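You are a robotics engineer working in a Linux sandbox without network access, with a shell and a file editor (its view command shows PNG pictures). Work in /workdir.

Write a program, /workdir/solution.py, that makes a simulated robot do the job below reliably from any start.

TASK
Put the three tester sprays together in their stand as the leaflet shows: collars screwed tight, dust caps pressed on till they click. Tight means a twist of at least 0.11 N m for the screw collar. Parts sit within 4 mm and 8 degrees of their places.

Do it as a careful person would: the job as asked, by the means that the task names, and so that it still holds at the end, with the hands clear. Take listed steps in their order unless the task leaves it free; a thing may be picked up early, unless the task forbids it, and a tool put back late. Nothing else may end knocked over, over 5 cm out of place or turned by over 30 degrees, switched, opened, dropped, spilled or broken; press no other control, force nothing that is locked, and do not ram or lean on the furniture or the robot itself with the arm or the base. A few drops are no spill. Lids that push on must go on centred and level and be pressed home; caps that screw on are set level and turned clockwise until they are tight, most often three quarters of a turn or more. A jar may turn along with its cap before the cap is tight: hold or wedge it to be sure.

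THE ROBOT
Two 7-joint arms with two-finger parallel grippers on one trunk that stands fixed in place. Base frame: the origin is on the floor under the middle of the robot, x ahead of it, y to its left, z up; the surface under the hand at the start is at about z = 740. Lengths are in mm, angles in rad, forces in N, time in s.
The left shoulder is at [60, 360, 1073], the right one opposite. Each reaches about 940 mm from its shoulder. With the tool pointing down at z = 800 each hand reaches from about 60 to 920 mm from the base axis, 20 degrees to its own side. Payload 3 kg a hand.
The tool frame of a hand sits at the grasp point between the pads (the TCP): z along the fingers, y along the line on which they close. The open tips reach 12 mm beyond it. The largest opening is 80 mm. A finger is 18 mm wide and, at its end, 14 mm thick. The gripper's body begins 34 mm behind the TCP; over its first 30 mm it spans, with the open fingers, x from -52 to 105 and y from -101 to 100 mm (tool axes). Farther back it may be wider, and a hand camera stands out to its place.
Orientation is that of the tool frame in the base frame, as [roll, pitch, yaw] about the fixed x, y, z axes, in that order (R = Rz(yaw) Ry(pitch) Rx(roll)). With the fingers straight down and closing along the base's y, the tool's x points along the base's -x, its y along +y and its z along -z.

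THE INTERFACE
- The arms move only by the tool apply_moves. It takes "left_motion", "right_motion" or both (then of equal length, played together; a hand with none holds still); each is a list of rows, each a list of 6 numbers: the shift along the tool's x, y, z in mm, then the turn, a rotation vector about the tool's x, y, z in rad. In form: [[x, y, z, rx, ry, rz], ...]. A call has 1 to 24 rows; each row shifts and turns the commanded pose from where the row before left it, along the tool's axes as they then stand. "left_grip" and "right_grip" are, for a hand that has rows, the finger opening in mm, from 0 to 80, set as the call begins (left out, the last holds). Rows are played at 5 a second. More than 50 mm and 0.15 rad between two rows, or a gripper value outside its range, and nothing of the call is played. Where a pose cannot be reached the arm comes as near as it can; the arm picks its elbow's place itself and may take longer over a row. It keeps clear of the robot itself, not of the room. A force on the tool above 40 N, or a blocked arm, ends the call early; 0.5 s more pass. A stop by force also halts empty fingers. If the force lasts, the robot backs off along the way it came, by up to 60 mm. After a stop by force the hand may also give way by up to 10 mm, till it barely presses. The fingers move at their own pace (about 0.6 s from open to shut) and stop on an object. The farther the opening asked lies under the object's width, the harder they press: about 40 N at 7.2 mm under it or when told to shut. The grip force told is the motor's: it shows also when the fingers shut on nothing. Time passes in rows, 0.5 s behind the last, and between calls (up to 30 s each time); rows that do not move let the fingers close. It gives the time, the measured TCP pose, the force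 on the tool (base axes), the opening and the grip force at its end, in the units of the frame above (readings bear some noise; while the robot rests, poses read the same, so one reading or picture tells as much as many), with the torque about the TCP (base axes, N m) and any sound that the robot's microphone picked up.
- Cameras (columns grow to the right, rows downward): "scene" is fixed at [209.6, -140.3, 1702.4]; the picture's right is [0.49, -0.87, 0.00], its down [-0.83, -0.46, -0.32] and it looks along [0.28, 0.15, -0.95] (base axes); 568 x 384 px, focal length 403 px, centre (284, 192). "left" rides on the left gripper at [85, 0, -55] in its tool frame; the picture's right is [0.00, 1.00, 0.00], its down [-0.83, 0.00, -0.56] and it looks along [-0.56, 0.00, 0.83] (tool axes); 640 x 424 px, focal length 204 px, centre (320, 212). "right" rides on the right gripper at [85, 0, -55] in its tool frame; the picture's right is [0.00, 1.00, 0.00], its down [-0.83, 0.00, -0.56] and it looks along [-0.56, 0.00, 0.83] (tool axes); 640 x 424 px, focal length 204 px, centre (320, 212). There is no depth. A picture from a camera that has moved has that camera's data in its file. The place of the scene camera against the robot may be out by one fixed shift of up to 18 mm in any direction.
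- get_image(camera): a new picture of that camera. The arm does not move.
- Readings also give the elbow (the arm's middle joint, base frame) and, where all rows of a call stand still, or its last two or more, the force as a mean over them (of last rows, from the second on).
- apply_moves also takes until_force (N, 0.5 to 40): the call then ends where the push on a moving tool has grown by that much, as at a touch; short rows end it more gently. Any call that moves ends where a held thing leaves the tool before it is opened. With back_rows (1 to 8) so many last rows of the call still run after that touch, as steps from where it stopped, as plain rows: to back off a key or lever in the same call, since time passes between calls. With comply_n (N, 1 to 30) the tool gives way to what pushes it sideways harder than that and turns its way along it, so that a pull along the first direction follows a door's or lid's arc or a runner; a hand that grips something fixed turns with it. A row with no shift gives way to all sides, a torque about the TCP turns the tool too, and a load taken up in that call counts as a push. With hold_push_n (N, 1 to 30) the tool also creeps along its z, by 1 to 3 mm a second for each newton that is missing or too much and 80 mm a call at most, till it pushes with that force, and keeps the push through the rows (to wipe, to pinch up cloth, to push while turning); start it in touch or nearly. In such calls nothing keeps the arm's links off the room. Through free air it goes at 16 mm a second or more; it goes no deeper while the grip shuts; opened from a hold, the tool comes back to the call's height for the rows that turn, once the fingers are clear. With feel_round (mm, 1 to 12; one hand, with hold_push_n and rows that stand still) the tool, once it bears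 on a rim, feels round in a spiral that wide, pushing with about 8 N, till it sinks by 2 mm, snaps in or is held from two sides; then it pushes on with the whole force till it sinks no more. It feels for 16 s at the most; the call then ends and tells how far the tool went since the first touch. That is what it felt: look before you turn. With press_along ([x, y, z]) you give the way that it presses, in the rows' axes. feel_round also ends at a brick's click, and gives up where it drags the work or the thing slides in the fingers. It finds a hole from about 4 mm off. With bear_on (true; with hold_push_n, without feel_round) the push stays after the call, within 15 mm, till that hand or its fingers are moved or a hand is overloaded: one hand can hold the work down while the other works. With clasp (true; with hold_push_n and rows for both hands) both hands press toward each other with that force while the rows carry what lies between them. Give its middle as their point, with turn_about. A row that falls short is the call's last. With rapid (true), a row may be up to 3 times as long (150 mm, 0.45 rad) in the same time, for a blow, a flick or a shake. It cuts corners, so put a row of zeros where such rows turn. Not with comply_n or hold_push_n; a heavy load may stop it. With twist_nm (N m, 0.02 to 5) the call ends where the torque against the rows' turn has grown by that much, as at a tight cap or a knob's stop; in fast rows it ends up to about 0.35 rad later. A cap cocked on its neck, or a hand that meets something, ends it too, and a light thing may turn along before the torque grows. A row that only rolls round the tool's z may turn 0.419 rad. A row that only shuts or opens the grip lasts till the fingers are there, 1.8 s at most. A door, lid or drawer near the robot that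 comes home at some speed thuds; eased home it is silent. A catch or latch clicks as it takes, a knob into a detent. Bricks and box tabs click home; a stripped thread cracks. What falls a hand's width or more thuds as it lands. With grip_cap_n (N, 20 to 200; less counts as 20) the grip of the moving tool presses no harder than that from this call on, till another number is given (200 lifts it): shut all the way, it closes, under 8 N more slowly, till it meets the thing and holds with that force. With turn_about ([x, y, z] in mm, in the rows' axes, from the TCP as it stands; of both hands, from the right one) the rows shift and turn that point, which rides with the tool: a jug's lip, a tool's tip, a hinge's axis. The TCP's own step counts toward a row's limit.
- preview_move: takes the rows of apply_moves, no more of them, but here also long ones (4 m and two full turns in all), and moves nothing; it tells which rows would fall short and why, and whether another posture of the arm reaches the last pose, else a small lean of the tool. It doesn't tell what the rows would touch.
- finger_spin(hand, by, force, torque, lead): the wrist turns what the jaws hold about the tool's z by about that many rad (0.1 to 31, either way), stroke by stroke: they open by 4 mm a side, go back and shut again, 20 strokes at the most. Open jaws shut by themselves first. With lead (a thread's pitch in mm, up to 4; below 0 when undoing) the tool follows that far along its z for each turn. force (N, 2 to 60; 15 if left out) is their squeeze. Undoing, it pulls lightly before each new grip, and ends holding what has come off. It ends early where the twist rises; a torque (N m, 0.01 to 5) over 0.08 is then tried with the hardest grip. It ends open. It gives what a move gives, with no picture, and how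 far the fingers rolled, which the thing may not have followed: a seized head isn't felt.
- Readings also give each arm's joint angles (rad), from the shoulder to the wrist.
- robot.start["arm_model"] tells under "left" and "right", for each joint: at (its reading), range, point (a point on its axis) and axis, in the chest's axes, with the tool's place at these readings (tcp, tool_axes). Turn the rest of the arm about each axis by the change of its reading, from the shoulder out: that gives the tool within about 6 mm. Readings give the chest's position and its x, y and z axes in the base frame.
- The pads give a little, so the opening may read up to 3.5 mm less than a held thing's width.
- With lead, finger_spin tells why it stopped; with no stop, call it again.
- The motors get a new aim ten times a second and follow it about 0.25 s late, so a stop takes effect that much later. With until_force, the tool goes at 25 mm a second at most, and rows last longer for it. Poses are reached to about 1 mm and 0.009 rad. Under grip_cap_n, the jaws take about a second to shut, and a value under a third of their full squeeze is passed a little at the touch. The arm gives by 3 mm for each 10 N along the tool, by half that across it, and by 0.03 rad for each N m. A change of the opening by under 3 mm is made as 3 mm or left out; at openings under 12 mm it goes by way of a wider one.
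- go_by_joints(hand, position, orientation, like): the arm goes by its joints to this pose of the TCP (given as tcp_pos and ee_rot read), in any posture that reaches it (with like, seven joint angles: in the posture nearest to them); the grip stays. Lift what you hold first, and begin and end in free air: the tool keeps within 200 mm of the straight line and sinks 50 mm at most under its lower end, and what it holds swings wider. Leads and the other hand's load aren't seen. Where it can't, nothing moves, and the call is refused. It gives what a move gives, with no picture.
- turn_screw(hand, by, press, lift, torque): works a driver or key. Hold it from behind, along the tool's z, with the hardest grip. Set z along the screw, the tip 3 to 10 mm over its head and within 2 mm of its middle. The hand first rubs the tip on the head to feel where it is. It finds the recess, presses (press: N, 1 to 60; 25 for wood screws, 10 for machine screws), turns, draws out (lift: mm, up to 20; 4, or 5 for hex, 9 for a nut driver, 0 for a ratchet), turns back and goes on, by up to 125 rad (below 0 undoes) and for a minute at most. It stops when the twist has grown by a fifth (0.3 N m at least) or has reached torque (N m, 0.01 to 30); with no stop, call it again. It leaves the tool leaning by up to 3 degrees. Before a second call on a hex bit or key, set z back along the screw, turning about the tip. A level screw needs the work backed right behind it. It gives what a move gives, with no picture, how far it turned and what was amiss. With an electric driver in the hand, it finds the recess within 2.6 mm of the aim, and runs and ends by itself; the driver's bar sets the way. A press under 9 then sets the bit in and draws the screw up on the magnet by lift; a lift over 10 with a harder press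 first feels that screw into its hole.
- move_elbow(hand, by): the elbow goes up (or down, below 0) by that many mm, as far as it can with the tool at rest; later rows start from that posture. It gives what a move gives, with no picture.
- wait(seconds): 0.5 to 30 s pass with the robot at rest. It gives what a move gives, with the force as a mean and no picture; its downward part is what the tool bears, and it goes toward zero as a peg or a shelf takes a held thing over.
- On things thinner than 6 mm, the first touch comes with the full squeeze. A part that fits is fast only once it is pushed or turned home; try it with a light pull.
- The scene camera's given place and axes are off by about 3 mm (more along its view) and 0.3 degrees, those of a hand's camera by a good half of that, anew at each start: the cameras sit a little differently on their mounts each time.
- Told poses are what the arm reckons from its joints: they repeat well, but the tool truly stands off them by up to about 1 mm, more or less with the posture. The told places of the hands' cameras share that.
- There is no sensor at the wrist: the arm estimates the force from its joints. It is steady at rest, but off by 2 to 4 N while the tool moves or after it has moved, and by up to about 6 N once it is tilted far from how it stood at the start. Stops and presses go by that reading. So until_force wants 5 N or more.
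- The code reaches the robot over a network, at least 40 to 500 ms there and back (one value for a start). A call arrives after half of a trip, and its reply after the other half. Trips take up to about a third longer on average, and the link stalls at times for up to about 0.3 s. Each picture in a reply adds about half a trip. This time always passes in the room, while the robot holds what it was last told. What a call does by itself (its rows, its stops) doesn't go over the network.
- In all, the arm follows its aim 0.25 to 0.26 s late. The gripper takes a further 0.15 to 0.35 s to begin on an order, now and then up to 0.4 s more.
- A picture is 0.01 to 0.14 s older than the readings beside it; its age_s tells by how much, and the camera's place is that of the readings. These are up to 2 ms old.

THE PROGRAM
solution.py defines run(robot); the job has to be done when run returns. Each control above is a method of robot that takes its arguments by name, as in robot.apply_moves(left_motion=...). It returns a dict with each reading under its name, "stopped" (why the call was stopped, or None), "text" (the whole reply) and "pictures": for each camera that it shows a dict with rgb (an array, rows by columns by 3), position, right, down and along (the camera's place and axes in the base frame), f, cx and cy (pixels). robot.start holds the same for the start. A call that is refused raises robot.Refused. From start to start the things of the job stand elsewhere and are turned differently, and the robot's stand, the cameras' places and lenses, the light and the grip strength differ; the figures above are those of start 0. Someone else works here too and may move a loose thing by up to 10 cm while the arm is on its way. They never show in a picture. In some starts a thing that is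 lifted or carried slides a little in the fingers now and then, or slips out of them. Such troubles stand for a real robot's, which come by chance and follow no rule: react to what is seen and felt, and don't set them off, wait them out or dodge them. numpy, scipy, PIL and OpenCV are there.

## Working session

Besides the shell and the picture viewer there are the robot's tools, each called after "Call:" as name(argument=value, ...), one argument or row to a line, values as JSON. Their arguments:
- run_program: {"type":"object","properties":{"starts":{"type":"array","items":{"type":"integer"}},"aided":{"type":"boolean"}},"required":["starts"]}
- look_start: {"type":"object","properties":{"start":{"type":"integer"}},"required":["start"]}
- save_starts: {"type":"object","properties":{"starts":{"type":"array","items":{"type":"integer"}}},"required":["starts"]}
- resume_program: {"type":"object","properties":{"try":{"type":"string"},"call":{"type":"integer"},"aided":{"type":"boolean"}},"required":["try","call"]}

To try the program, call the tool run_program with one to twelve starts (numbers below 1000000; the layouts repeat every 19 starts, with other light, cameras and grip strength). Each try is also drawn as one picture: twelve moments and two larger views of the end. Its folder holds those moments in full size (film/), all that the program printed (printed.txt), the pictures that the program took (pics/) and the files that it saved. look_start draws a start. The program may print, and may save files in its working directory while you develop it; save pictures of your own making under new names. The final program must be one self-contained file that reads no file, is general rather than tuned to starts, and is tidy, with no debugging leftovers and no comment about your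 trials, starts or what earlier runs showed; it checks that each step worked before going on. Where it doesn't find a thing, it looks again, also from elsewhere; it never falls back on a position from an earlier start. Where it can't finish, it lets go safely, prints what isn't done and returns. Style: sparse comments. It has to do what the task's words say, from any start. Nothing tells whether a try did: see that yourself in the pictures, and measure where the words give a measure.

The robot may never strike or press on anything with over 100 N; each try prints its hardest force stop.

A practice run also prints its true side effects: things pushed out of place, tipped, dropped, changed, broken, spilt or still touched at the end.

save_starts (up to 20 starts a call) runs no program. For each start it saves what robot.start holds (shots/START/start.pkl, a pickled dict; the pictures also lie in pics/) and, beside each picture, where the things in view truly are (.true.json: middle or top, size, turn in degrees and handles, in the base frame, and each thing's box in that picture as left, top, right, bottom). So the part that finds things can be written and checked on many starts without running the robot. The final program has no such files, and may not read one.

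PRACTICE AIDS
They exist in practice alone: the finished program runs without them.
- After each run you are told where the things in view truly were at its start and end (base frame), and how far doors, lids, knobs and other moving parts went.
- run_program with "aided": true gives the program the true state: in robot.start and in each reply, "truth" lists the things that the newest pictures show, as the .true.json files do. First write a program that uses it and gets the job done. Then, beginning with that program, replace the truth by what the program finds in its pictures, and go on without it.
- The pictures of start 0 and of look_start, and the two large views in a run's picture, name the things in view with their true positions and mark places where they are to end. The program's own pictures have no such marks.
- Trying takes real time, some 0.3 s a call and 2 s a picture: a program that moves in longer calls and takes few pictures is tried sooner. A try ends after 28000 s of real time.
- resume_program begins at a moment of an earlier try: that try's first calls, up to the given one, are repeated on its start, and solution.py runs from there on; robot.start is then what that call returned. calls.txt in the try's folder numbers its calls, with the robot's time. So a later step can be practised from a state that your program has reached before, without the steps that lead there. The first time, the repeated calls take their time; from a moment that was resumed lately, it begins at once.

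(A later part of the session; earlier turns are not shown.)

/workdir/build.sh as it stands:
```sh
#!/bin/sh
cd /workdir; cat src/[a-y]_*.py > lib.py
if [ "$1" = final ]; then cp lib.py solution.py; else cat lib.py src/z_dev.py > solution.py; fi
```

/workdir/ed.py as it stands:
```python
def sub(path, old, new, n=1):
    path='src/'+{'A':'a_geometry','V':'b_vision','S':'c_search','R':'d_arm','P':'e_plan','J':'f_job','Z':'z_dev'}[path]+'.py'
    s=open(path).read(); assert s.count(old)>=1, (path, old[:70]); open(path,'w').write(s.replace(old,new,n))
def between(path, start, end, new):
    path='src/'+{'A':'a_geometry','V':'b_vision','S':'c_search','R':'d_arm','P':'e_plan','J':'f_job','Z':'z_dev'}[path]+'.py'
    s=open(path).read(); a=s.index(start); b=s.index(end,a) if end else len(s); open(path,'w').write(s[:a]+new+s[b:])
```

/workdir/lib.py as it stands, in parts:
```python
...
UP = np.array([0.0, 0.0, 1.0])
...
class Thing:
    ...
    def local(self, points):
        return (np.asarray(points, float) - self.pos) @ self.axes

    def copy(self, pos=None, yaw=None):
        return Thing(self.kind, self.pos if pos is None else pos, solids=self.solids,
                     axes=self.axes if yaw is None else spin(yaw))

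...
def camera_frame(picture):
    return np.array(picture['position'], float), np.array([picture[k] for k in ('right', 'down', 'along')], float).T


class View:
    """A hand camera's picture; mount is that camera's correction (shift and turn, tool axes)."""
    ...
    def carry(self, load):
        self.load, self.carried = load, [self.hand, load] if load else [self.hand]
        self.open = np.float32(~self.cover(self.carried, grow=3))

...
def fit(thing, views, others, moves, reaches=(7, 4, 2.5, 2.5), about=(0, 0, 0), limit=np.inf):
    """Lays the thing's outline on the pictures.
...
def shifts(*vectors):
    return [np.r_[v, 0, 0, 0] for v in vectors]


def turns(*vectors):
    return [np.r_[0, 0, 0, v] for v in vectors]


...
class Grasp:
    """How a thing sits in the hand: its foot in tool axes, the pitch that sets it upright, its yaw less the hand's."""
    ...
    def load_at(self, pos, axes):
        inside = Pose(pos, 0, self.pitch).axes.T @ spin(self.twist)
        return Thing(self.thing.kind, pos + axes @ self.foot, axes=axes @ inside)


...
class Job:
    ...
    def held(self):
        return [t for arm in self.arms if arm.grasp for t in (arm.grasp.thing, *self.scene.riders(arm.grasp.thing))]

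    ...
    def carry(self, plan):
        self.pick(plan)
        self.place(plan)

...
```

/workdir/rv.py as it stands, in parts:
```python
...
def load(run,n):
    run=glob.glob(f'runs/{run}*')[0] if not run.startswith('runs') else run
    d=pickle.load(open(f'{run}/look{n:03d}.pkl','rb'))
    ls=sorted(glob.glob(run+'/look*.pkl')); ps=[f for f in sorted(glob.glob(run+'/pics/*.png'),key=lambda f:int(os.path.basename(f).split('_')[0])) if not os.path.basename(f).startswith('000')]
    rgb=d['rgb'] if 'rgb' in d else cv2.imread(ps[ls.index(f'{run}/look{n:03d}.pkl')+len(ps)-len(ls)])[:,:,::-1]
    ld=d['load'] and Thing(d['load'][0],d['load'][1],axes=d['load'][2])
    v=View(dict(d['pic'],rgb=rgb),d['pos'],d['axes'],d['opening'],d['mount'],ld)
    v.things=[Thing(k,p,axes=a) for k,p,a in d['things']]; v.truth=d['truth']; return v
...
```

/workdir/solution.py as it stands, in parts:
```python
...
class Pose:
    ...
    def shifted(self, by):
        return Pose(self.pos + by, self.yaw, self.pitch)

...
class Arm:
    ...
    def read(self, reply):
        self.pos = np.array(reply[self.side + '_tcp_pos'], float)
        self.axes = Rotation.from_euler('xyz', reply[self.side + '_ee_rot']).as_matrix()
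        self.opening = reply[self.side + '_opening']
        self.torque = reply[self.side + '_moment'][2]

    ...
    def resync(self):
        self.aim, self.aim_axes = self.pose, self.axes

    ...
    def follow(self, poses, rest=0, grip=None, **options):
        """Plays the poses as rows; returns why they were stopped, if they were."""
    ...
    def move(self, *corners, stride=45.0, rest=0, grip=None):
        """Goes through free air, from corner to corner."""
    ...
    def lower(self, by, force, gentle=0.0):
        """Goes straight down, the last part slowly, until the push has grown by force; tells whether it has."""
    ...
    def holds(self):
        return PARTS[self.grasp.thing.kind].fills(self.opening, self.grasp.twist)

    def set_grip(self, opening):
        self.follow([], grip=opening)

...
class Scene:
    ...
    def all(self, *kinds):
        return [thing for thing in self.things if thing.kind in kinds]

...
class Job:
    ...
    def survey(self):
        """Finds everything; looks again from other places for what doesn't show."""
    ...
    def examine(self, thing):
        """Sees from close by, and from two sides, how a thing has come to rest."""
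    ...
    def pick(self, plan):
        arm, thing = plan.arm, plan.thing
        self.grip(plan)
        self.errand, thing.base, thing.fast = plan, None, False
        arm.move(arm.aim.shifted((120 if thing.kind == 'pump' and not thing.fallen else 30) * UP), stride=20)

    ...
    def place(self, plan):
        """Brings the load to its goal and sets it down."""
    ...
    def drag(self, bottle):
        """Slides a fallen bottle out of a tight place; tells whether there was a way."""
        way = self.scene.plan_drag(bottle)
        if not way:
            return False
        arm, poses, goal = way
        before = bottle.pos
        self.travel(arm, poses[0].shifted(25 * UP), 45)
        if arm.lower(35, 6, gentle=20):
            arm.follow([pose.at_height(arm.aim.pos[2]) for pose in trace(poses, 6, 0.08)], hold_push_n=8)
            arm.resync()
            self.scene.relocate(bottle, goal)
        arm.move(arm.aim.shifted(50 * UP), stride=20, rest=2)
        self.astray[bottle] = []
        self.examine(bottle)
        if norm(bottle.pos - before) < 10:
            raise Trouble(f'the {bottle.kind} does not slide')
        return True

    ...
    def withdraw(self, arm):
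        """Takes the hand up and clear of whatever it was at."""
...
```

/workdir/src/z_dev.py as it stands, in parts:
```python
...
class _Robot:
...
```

View /workdir/v/a.png

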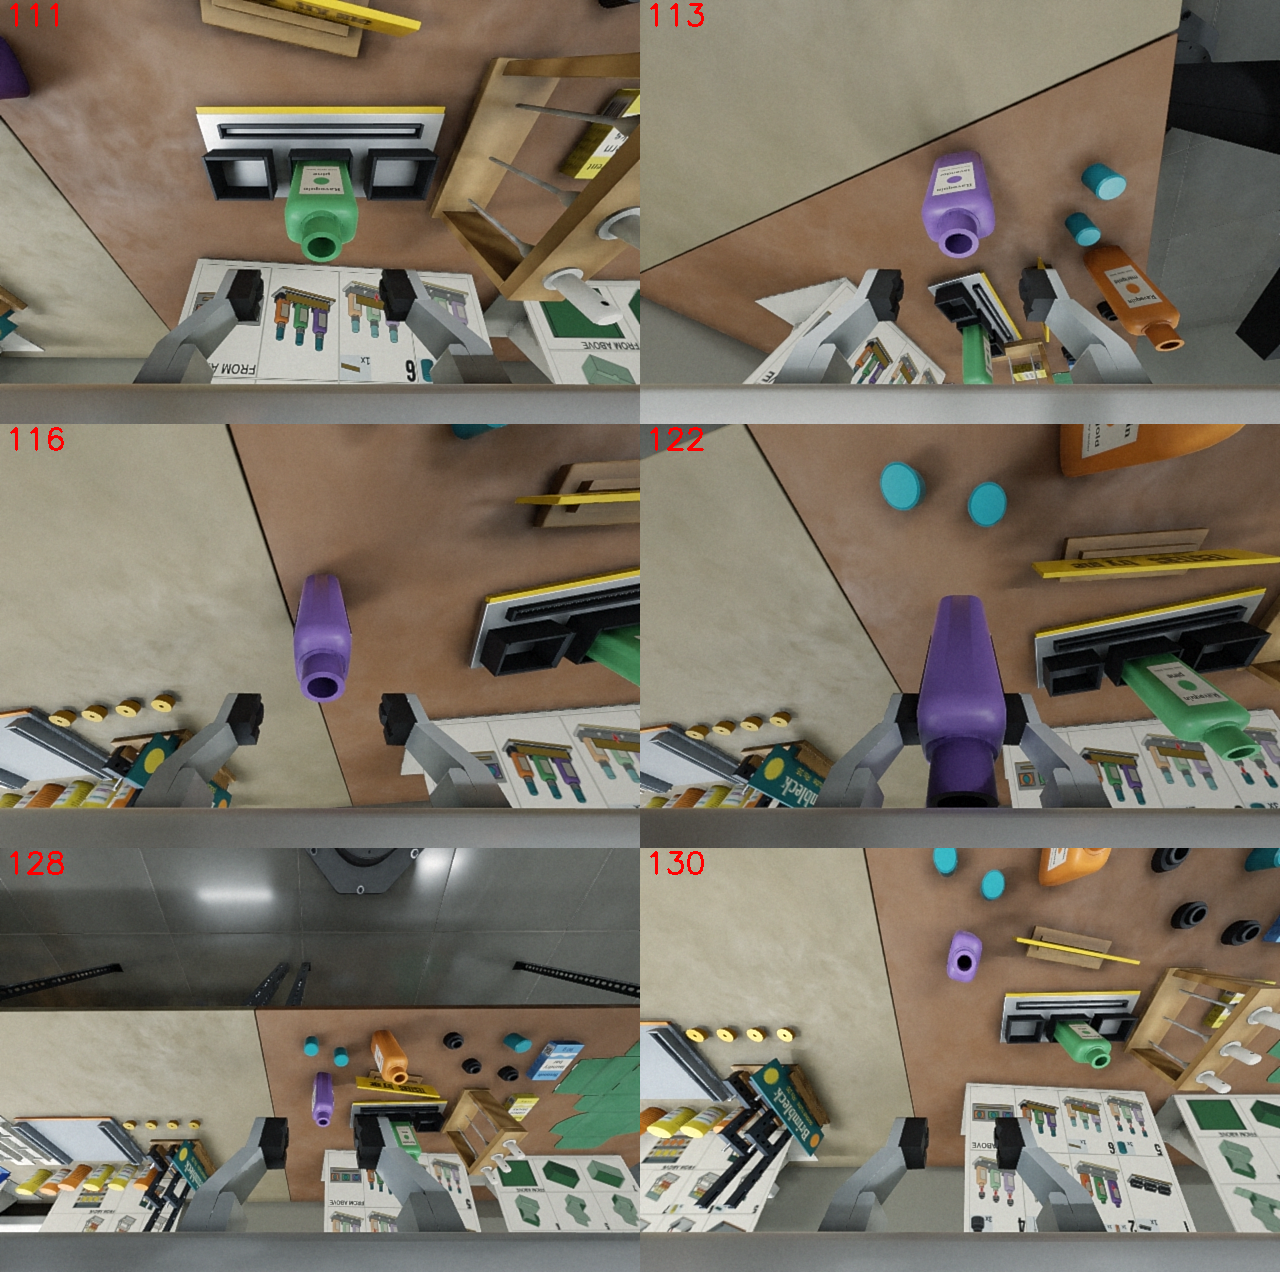

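```bash
cd /workdir && sed -n 60,130p src/z_dev.py; ./build.sh; cat >> solution.py <<'E'

_step2=Job.step
def step2(self):
    if _S['n']>128: return False
    return _step2(self)
Job.step=step2
E
```

```text
    def g(self,*a,**k):
        log(name.upper(),desc(*a),'real %.0f'%(_time.time()-_S['t0']))
        try: return f(self,*a,**k)
        except Trouble as t: log('TROUBLE in',name,t); raise
    setattr(Job,name,g)
_trim=Arm.trim
def trim(self,goal,foot=(0,0,0),within=0.5):
    _trim(self,goal,foot,within)
    if within<0.5: log('  trim',goal.pos[:2],'off',(self.pos+self.axes@foot-goal.pos-goal.axes@foot)[:2])
Arm.trim=trim
_sf=search_fallen
def search_fallen(kind,views,known,guess=None):
    t=_sf(kind,views,known,guess); log('  FALLEN',kind,len(views),*([t.pos,'tilt %.0f'%math.degrees(math.acos(np.clip(t.axes[2,2],-1,1))),_true(t)] if t else ['NONE'])); return t
_trace('examine',lambda t:t.kind); _trace('drag',lambda t:t.kind); _trace('set_down'); _trace('survey'); _trace('tighten'); _trace('withdraw'); _trace('place',lambda p:p.thing.kind); _trace('screw'); _trace('sink'); _trace('press'); _trace('push_sign')
_trace('pick',lambda p:f"{p.thing.kind} {p.arm.side} cost {p.cost:.0f} at {p.thing.pos.round()} yaw {math.degrees(p.pick.yaw):.0f} pitch {math.degrees(p.pick.pitch):.0f} to {p.goal.pos.round()} {'seat' if p.goal.seated else 'spot'}")
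REPEATS=3
def _dump(j):
    T=j.scene.things; ix=lambda t: None if t is None else T.index(t)
    th=lambda t: None if t is None else (t.kind,t.pos.tolist(),t.axes.tolist(),ix(t.base),t.index,bool(t.fast),len(t.solids))
    return dict(things=[th(t) for t in T],clutter=j.scene.clutter.astype(np.int16).tolist(),homes={k:th(t) for k,t in j.scene.homes.items()},goal=th(j.errand and j.errand.goal),blocked=ix(j.blocked),
        arms=[dict(mount=a.mount.tolist(),parked=a.parked,tfc=[x.tolist() for x in a.tool_from_camera],aim=(a.aim.pos.tolist(),a.aim.yaw,a.aim.pitch),shoulder=a.shoulder.tolist(),rr=[float(x) for x in a.roll_range],
        grasp=a.grasp and (ix(a.grasp.thing),a.grasp.foot.tolist(),a.grasp.pitch,a.grasp.twist)) for a in j.arms],n=_S['n'])
def _restore(robot,d):
    def init(a,robot,side):
        e=d['arms'][side=='left']; a.robot,a.side,a.sign=robot,side,1 if side=='left' else -1
        a.shoulder,a.roll_range,a.mount,a.parked,a.clicks,a.grasp=np.array(e['shoulder']),e['rr'],np.array(e['mount']),e['parked'],0,None
        a.tool_from_camera=[np.array(x) for x in e['tfc']]; a.read(robot.start if side+'_tcp_pos' in robot.start else robot.wait(seconds=0.5)); a.aim=Pose(*e['aim']); a.aim_axes=a.aim.axes
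    Arm.__init__=init; j=Job(robot); T=j.scene.things
    def mk(e):
        t=Thing(e[0],e[1],axes=np.array(e[2])); t.index,t.fast=e[4],e[5]; t.solids=t.solids[:e[6]]; return t
    T+=[mk(e) for e in d['things']]
    for t,e in zip(T,d['things']): t.base=None if e[3] is None else T[e[3]]
    j.scene.clutter=np.array(d['clutter'],float).reshape(-1,3); j.scene.homes={k:mk(e) for k,e in d['homes'].items()}; j.blocked=None if d['blocked'] is None else T[d['blocked']]
    if d['goal']: goal=mk(d['goal']); goal.base=None if d['goal'][3] is None else T[d['goal'][3]]
    for a,e in zip(j.arms,d['arms']):
        if e['grasp']: g=a.grasp=Grasp(T[e['grasp'][0]],a.pos,a.axes); g.foot,g.pitch,g.twist=np.array(e['grasp'][1]),*e['grasp'][2:]; j.errand=Plan(0,a,g.thing,goal,None,None)
    _S['n']=d['n']; return j
def _saving(name):
    f=getattr(Job,name)
    def g(self,*a,**k):
        open(f"state{_S['n']:03d}{name[0]}.json",'w').write(__import__('json').dumps(_dump(self),default=float)); return f(self,*a,**k)
    setattr(Job,name,g)
_saving('step'); _saving('withdraw')
RESUME=None
def run(robot):
    robot=_Robot(robot)
    job=_S['job']=_restore(robot,RESUME) if RESUME else Job(robot)
    if RESUME:
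        survey=job.survey
        def first():
            job.survey=survey
            if RESUME.get('trouble'): raise Trouble('resumed')
        job.survey=first
    try: job.run()
    except Exception: log(_tb.format_exc()); print(_tb.format_exc().splitlines()[-1][:200])
    log('END real %.0f'%(_time.time()-_S['t0']))
_RNG=np.random.default_rng(0)
def _arm_drop(arm,row):
    """the next moves open the hand at that row"""
    follow=arm.follow; left=[row]
    def f(poses,rest=0,grip=None,**o):
        if not arm.grasp: del arm.follow; return follow(poses,rest,grip,**o)
        if len(poses)+rest<=left[0]: left[0]-=len(poses)+rest+3; return follow(poses,rest,grip,**o)
        del arm.follow; k=max(left[0],0); poses=poses+poses[-1:]*rest
        if k>1: follow(poses[:k-1])
        log('DROP',arm.grasp.thing.kind,arm.pos)
        follow(poses[max(k-1,0):k+3],grip=arm.opening+10); arm.set_grip(0)
        return 'the held thing left the tool'
    arm.follow=f
```

Call:
run_program(
  starts=[74],
  aided=true,
)

```text
start 74: the program ran to its end; ended at 261 s after 139 calls; force stops 0; side effects: none; picture: runs/043_start74/film.png
truly, at the start (base frame, mm): tester stand middle [725.0, 23.0, 758.0], turned -89.0 degrees; purple spray bottle middle [649.0, -252.0, 799.0], turned 168.0 degrees; mist pump middle [671.0, 192.0, 823.0], turned -90.0 degrees; green spray bottle middle [670.0, -157.0, 799.0], turned -20.0 degrees; mist pump middle [719.0, 192.0, 823.0], turned -90.0 degrees; orange spray bottle middle [514.0, -49.0, 799.0], turned 1.0 degrees; mist pump middle [767.0, 192.0, 823.0], turned -90.0 degrees; tester sign middle [612.0, -5.0, 767.0], turned -99.0 degrees; screw collar middle [572.0, 151.0, 752.0], turned 51.0 degrees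; dust cap middle [840.0, 183.0, 756.0], turned 170.0 degrees; screw collar middle [592.0, 239.0, 752.0], turned -147.0 degrees; dust cap middle [541.0, -128.0, 756.0], turned -104.0 degrees; screw collar middle [840.0, 8.0, 752.0], turned -133.0 degrees; dust cap middle [516.0, -187.0, 756.0], turned -172.0 degrees; pump holder middle [719.0, 192.0, 801.0], turned -90.0 degrees; laundry bar carton middle [559.0, 315.0, 749.0], turned -90.0 degrees
truly, at the end (base frame, mm): tester stand middle [725.0, 23.0, 758.0], turned -89.0 degrees; purple spray bottle middle [614.0, -164.0, 799.0], turned 166.0 degrees; mist pump middle [671.0, 192.0, 823.0], turned -19.0 degrees; green spray bottle middle [738.0, 24.0, 809.0], turned -90.0 degrees; mist pump middle [720.0, 191.0, 823.0], turned -76.0 degrees; orange spray bottle middle [514.0, -49.0, 799.0], turned 1.0 degrees; mist pump middle [768.0, 190.0, 823.0], turned -76.0 degrees; tester sign middle [612.0, -5.0, 767.0], turned -99.0 degrees; screw collar middle [572.0, 151.0, 752.0], turned 51.0 degrees; dust cap middle [510.0, 210.0, 756.0], turned 165.0 degrees; screw collar middle [592.0, 239.0, 752.0], turned -147.0 degrees; dust cap middle [541.0, -128.0, 756.0], turned -104.0 degrees; screw collar middle [510.0, 90.0, 752.0], turned -8.0 degrees; dust cap middle [516.0, -187.0, 756.0], turned -172.0 degrees; green mailer front wall middle [525.0, 595.0, 741.0], turned to 0.0 degrees (shut 90.0, open 0.0); green mailer right front ear middle [526.0, 492.0, 741.0], turned to -0.0 degrees (shut 90.0, open 0.0)
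truly, parts that move: green mailer front wall turns from 90 (shut) to 0 (open) degrees: 0 at the start, 0 to 0 on the way, 0 at the end; green mailer right front ear turns from 90 (shut) to 0 (open) degrees: -0 at the start, -0 to -0 on the way, -0 at the end; green mailer right outer wall turns from 90 (shut) to 0 (open) degrees: -0 at the start, -0 to -0 on the way, -0 at the end
Trouble: the left arm was stopped: stopped in row 1 (left hand): the held thing left the tool; the commanded pose is now the measured one.
Not done: 1 x purple, 1 x orange, 1 x sign, 3 x cap, 3 x collar, 3 x pump
```

```bash
cd /workdir && ./build.sh final; grep -n "PICK purple" runs/043_start74/log.txt; awk '/PICK purple/{f=1} f' runs/043_start74/log.txt | cut -c1-220 | head -30; cat rv.py | head -30
```

```text
104:#120 230s PICK purple right cost 1 at [ 649. -253.  740.] yaw -14 pitch 0 to [ 615. -165.  740.] spot real 437
#120 230s PICK purple right cost 1 at [ 649. -253.  740.] yaw -14 pitch 0 to [ 615. -165.  740.] spot real 437
#121 234s     r 11 {'grip': 58.0} [647.8 -253.2 894.4] yaw -1.983 F [-1.5 -0.7 0.8] Mz -0.08 op 58.80 
#122 234s   locate purple 1 True n 189 sh 0.96 0.96 d [0.6 0.2] 2.0 at [649.8 -252.5 740.0] TRUE[-0.8 0.5 0.0] dyaw -0.5 tilt 0
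#124 238s   locate purple 2 True n 383 sh 0.96 0.96 d [0.0 0.4] -0.6 at [649.8 -252.1 740.0] TRUE[-0.8 0.1 0.0] dyaw 0.1 tilt 0
#125 240s     r 10 {'until_force': 8} [649.3 -252.3 827.9] yaw 2.936 F [-1.1 0.6 -1.1] Mz 0.06 op 58.80 
#126 242s     r 1 {'grip': 0.0} [649.2 -252.3 827.7] yaw 2.938 F [-1.1 0.7 -1.1] Mz 0.06 op 35.80 
#127 243s PLACE purple real 457
#129 245s   inhand purple n dfoot [0.0 0.0 0.0] dpitch 0.0 before TRUE[0.2 0.2 -0.5] dya after TRUE[0.2 0.2 -0.5] dyaw -0.2 tilt 0
#131 247s   inhand purple n dfoot [0.0 0.0 0.0] dpitch 0.0 before TRUE[-0.1 0.4 0.1] dya after TRUE[-0.1 0.4 0.1] dyaw -0.2 tilt 0
#132 250s     r 12 {'until_force': 6} [613.8 -164.4 827.8] yaw 2.900 F [-0.6 -0.2 0.8] Mz 0.17 op 35.80 stopped in row 10 (right hand): TOUCH
#133 251s     r 1 {'grip': 45.0} [613.8 -164.4 827.7] yaw 2.900 F [-0.6 -0.2 0.6] Mz 0.18 op 44.80 
#135 253s   locate purple 1 True n 182 sh 0.96 0.96 d [-0.0 -0.1] -0.7 at [614.2 -164.4 740.0] TRUE[-0.2 0.4 0.0] dyaw 0.6 tilt 0
#135 253s WITHDRAW  real 481
#137 255s     r 1 {'grip': 56.8} [614.1 -165.1 891.7] yaw 2.900 F [-0.2 0.0 0.1] Mz -0.08 op 56.80 
#139 261s WITHDRAW  real 489
#139 261s END real 489
from tv import *
import sys,os
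def load(run,n):
    run=glob.glob(f'runs/{run}*')[0] if not run.startswith('runs') else run
    d=pickle.load(open(f'{run}/look{n:03d}.pkl','rb'))
    ls=sorted(glob.glob(run+'/look*.pkl')); ps=[f for f in sorted(glob.glob(run+'/pics/*.png'),key=lambda f:int(os.path.basename(f).split('_')[0])) if not os.path.basename(f).startswith('000')]
    rgb=d['rgb'] if 'rgb' in d else cv2.imread(ps[ls.index(f'{run}/look{n:03d}.pkl')+len(ps)-len(ls)])[:,:,::-1]
    ld=d['load'] and Thing(d['load'][0],d['load'][1],axes=d['load'][2])
    v=View(dict(d['pic'],rgb=rgb),d['pos'],d['axes'],d['opening'],d['mount'],ld)
    v.things=[Thing(k,p,axes=a) for k,p,a in d['things']]; v.truth=d['truth']; return v
def draw(v,near=70,sc=3,r=(90,100),at=None,marks=True):
    c=v.hand.world([0,0,25]) if at is None else at
    T=[t for t in v.things if norm((t.pos-v.hand.pos)[:2])<near]+([v.load] if v.load else [])
    im=overlay(v,[],sc,around(v,c,r),rot=False); x0,y0=around(v,c,r)[:2]
    for t in T*marks:
        ol=v.outline(t,v.things)
        for tone,pts,n in ol:
            for q in v.project(t.world(pts)): cv2.circle(im,tuple(np.round(((q-[x0,y0])*sc-.5)*8).astype(int)),7,(0,0,255),-1,cv2.LINE_AA,3)
        for q in v.edges(t,ol,2.5)[2]: cv2.circle(im,tuple(np.round(((q-[x0,y0])*sc-.5)*8).astype(int)),7,(0,255,255),-1,cv2.LINE_AA,3)
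    return im[::-1,::-1]
if __name__=='__main__':
    grid([draw(load(sys.argv[1],int(n))) for n in sys.argv[2:]],3)
```

```bash
cd /workdir && export OMP_NUM_THREADS=1 && cat > t21.py <<'E'
from rv import *
import json
v0=load('043_start74',129); d0=pickle.load(open('runs/043_start74/look129.pkl','rb'))
eye0,ax0=camera_frame(d0['pic']); shift=(d0['pos']-eye0)@ax0; swing=ax0.T@d0['axes']
g0=Grasp(v0.load,d0['pos'],d0['axes']); print(g0.foot,g0.pitch,g0.twist,d0['pos'])
ims=[v0.rgb.astype(np.uint8)[:,:,::-1]]
for n in (116,122,144,146,151):
    pic=json.load(open(f'runs/042_start74/pics/{n}_right.json')); pic['rgb']=cv2.imread(f'runs/042_start74/pics/{n}_right.png')[:,:,::-1]
    if n==116: print({k:v for k,v in pic.items() if k!='rgb'})
    for k in ('f','cx','cy'): pic[k]=d0['pic'][k]
    eye,ax=camera_frame(pic); pos,axes=eye+ax@shift,ax@swing; print(n,pos.round(1))
    ims.append(pic['rgb'][:,:,::-1])
    if n in (122,144,146):
        view=View(pic,pos,axes,35.8,d0['mount'],g0.load_at(pos,axes)); held=view.load; x,y,z=axes.T
        moves=shifts(1.5*z)+shifts(0.5*x)+turns(0.015*y)
        for slide in range(-10,41,5):
            view.carry(held.copy(held.pos-slide*UP)); m=fit(view.load,[view],[],moves,about=view.load.local(view.hand.pos))
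            print('   ',slide,[round(float(a),2) for a in m],(view.load.pos-held.pos).round(1))
cv2.imwrite('v/a.png',np.vstack([np.hstack([im[100:,160:480] for im in ims[i:i+3]]) for i in (0,3)]))
E
python3 t21.py
```

```text
[-5.36957161e-01  5.06680289e-03  8.77029595e+01] -3.246222261319486e-05 -5.020144443153854e-06 [ 613.28504715 -165.16459528  893.19375643]
{'position': [565.0, -234.8, 934.6], 'right': [0.204, 0.979, 0.0015], 'down': [0.8089, -0.1694, 0.563], 'along': [0.5514, -0.1136, -0.8265], 'f': 204.0, 'cx': 320.0, 'cy': 212.0, 'age_s': 0.108}
116 [ 648.2 -252.9  879. ]
122 [ 613.8 -165.1  893.3]
    -10 [98.0, 0.74, 0.74, 27.44] [-1.2  0.2  0. ]
    -5 [95.0, 0.71, 0.72, 27.52] [-1.3  0.3 -0. ]
    0 [98.0, 0.74, 0.74, 31.23] [-1.2  0.3 -0.1]
    5 [120.0, 0.68, 0.69, 41.95] [-0.3  0.1 -2.5]
    10 [93.0, 0.38, 0.39, 15.46] [ 1.8 -0.4 -8.9]
    15 [75.0, 0.31, 0.32, 9.25] [ 2.3 -0.5 -9.9]
    20 [71.0, 0.3, 0.31, 8.36] [  2.4  -0.5 -10.5]
    25 [73.0, 0.3, 0.32, 8.08] [  2.5  -0.5 -10.5]
    30 [51.0, 0.22, 0.23, 5.84] [  0.8  -0.1 -17.5]
    35 [48.0, 0.21, 0.22, 4.67] [  0.9  -0.2 -19.2]
    40 [47.0, 0.21, 0.22, 4.41] [  0.7  -0.1 -20.9]
144 [ 615.5 -164.9  893.4]
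    -10 [13.0, 0.08, 0.1, 0.1] [ 0.6 -0.1 -1.2]
    -5 [12.0, 0.06, 0.08, 0.17] [ 1.4 -0.3 -4.3]
    0 [15.0, 0.06, 0.08, 0.5] [ 2.5 -0.5 -9.8]
    5 [15.0, 0.07, 0.08, 0.2] [ 1.3 -0.3 -5.9]
    10 [16.0, 0.07, 0.08, 0.24] [  1.2  -0.3 -10.7]
    15 [23.0, 0.1, 0.11, 0.64] [  1.5  -0.4 -15.3]
    20 [22.0, 0.09, 0.11, 0.59] [  1.4  -0.4 -15.3]
    25 [29.0, 0.14, 0.16, 2.69] [  3.9  -0.7 -56.3]
    30 [33.0, 0.16, 0.18, 2.48] [  2.6  -0.5 -57.2]
    35 [45.0, 0.23, 0.25, 1.5] [  1.1  -0.1 -64.5]
    40 [128.0, 0.68, 0.69, 11.94] [ -0.9   0.4 -67.4]
146 [ 615.7 -165.1  849.3]
    -10 [51.0, 0.39, 0.4, 11.17] [-1.4  0.4 -1.1]
    -5 [52.0, 0.39, 0.41, 12.01] [-1.4  0.4 -1.4]
    0 [53.0, 0.31, 0.32, 10.74] [-1.   0.2 -1. ]
    5 [56.0, 0.23, 0.24, 6.67] [-1.2  0.3 -6.7]
    10 [55.0, 0.22, 0.24, 6.98] [-1.4  0.3 -7. ]
    15 [212.0, 0.92, 0.92, 94.19] [ -1.5   0.4 -22.2]
    20 [210.0, 0.91, 0.91, 88.69] [ -1.6   0.4 -22.2]
    25 [210.0, 0.91, 0.91, 83.33] [ -1.5   0.3 -22.2]
    30 [100.0, 0.44, 0.45, 16.64] [ -1.1   0.2 -22.7]
    35 [74.0, 0.33, 0.34, 11.71] [  0.7  -0.2 -28.4]
    40 [73.0, 0.33, 0.34, 10.94] [  0.8  -0.3 -28.5]
151 [ 615.5 -164.9  912.1]
```

View /workdir/v/a.png

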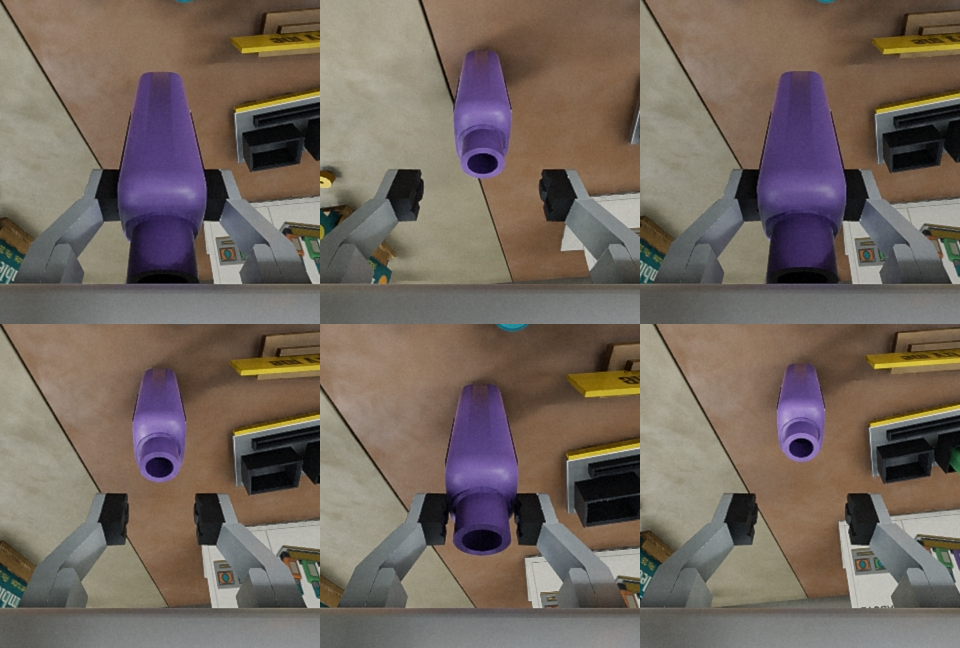

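```bash
cd /workdir && export OMP_NUM_THREADS=1 && PYTHONPATH=. python3 - <<'E'
from ed import *
sub('J','''        arm.resync()
        arm.follow([])
        grasp = arm.grasp
''','''        arm.resync()
        grasp = arm.grasp
        # A stop by force halts fingers that have just lost their load, so that they seem to hold it still.
        arm.follow([], grip=0 if grasp and arm.opening > 12 else None)
''')
E
./build.sh; cat >> solution.py <<'E'

def run(robot):
    robot=_Robot(robot); job=_S['job']=Job(robot); sc=job.scene
    job.survey()
    for kind in ('cap','collar','orange'):
        thing=min(sc.all(kind),key=lambda t:t.pos[0])
        plan=sc.plan(thing,thing.copy())
        job.pick(plan); arm=plan.arm
        job.withdraw(arm); print(kind,arm.opening,bool(arm.grasp))
        job.place(plan)
    # halted empty fingers: let the bottle go just over the table, then come down on its shoulders while shutting
    job.pick(plan)
    arm.lower(50,6,gentle=30); z=arm.pos[2]
    arm.set_grip(50); arm.move(arm.aim.shifted(32*UP),rest=1); arm.set_grip(34)
    try: arm.move(arm.aim.shifted(-26*UP),stride=13,rest=2)
    except Trouble as t: print(t)
    print('before',arm.opening,arm.pos[2]-z,arm.holds())
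    job.withdraw(arm); print('after',arm.opening,bool(arm.grasp),[t.kind for t in job.astray])
    job.survey()
    for t in list(job.astray): job.examine(t)
    print(thing.pos,thing.fallen)
E
```

```text
(no output)
```

Call:
run_program(
  starts=[75],
  aided=true,
)

```text
start 75: the program ran to its end; ended at 151 s after 92 calls; force stops 0; side effects: ts bottle2 is still touched; picture: runs/044_start75/film.png
truly, at the start (base frame, mm): tester stand middle [628.0, -12.0, 758.0], turned -88.0 degrees; purple spray bottle middle [496.0, -229.0, 799.0], turned -103.0 degrees; mist pump middle [564.0, 183.0, 823.0], turned -92.0 degrees; green spray bottle middle [681.0, -198.0, 799.0], turned -93.0 degrees; mist pump middle [612.0, 181.0, 823.0], turned -92.0 degrees; orange spray bottle middle [429.0, -160.0, 799.0], turned -81.0 degrees; mist pump middle [660.0, 179.0, 823.0], turned -92.0 degrees; tester sign middle [520.0, 32.0, 767.0], turned -89.0 degrees; screw collar middle [475.0, 224.0, 752.0], turned -106.0 degrees; dust cap middle [421.0, 204.0, 756.0], turned -123.0 degrees; screw collar middle [459.0, -77.0, 752.0], turned -154.0 degrees; dust cap middle [461.0, 100.0, 756.0], turned -113.0 degrees; screw collar middle [419.0, 5.0, 752.0], turned -66.0 degrees; dust cap middle [396.0, 86.0, 756.0], turned 117.0 degrees; pump holder middle [612.0, 181.0, 801.0], turned -92.0 degrees; laundry bar carton middle [459.0, 315.0, 749.0], turned -90.0 degrees
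truly, at the end (base frame, mm): tester stand middle [628.0, -12.0, 758.0], turned -88.0 degrees; purple spray bottle middle [496.0, -229.0, 799.0], turned -103.0 degrees; mist pump middle [564.0, 183.0, 823.0], turned -92.0 degrees; green spray bottle middle [681.0, -198.0, 799.0], turned -93.0 degrees; mist pump middle [612.0, 181.0, 823.0], turned -92.0 degrees; orange spray bottle middle [330.0, 581.0, 1043.0], turned 29.0 degrees; mist pump middle [660.0, 179.0, 823.0], turned -92.0 degrees; tester sign middle [520.0, 32.0, 767.0], turned -89.0 degrees; screw collar middle [475.0, 224.0, 752.0], turned -106.0 degrees; dust cap middle [421.0, 204.0, 756.0], turned -123.0 degrees; screw collar middle [459.0, -77.0, 752.0], turned -154.0 degrees; dust cap middle [461.0, 100.0, 756.0], turned -113.0 degrees; screw collar middle [420.0, 6.0, 752.0], turned -61.0 degrees; dust cap middle [397.0, 86.0, 756.0], turned 116.0 degrees; sign holder middle [520.0, 32.0, 749.0], turned 1.0 degrees; pump holder middle [612.0, 181.0, 801.0], turned -92.0 degrees
truly, parts that move: green mailer front wall turns from 90 (shut) to 0 (open) degrees: 0 at the start, 0 to 0 on the way, 0 at the end; green mailer right front ear turns from 90 (shut) to 0 (open) degrees: -0 at the start, -0 to -0 on the way, -0 at the end; green mailer right outer wall turns from 90 (shut) to 0 (open) degrees: -0 at the start, -0 to -0 on the way, -0 at the end
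cap 27.0 True
collar 30.9 True
orange 35.9 True
before 35.6 8.5 True
after 35.6 True []
[ 430.54928025 -160.93258962  740.        ] False
```

```bash
cd /workdir && ./build.sh final && awk 'length>120' solution.py; grep -c "DEV\|_time\|pickle" solution.py; python3 -c "import ast;ast.parse(open('solution.py').read())" && cp -r src bak/src045 && cp solution.py bak/solution045.py
```

```text
0
```

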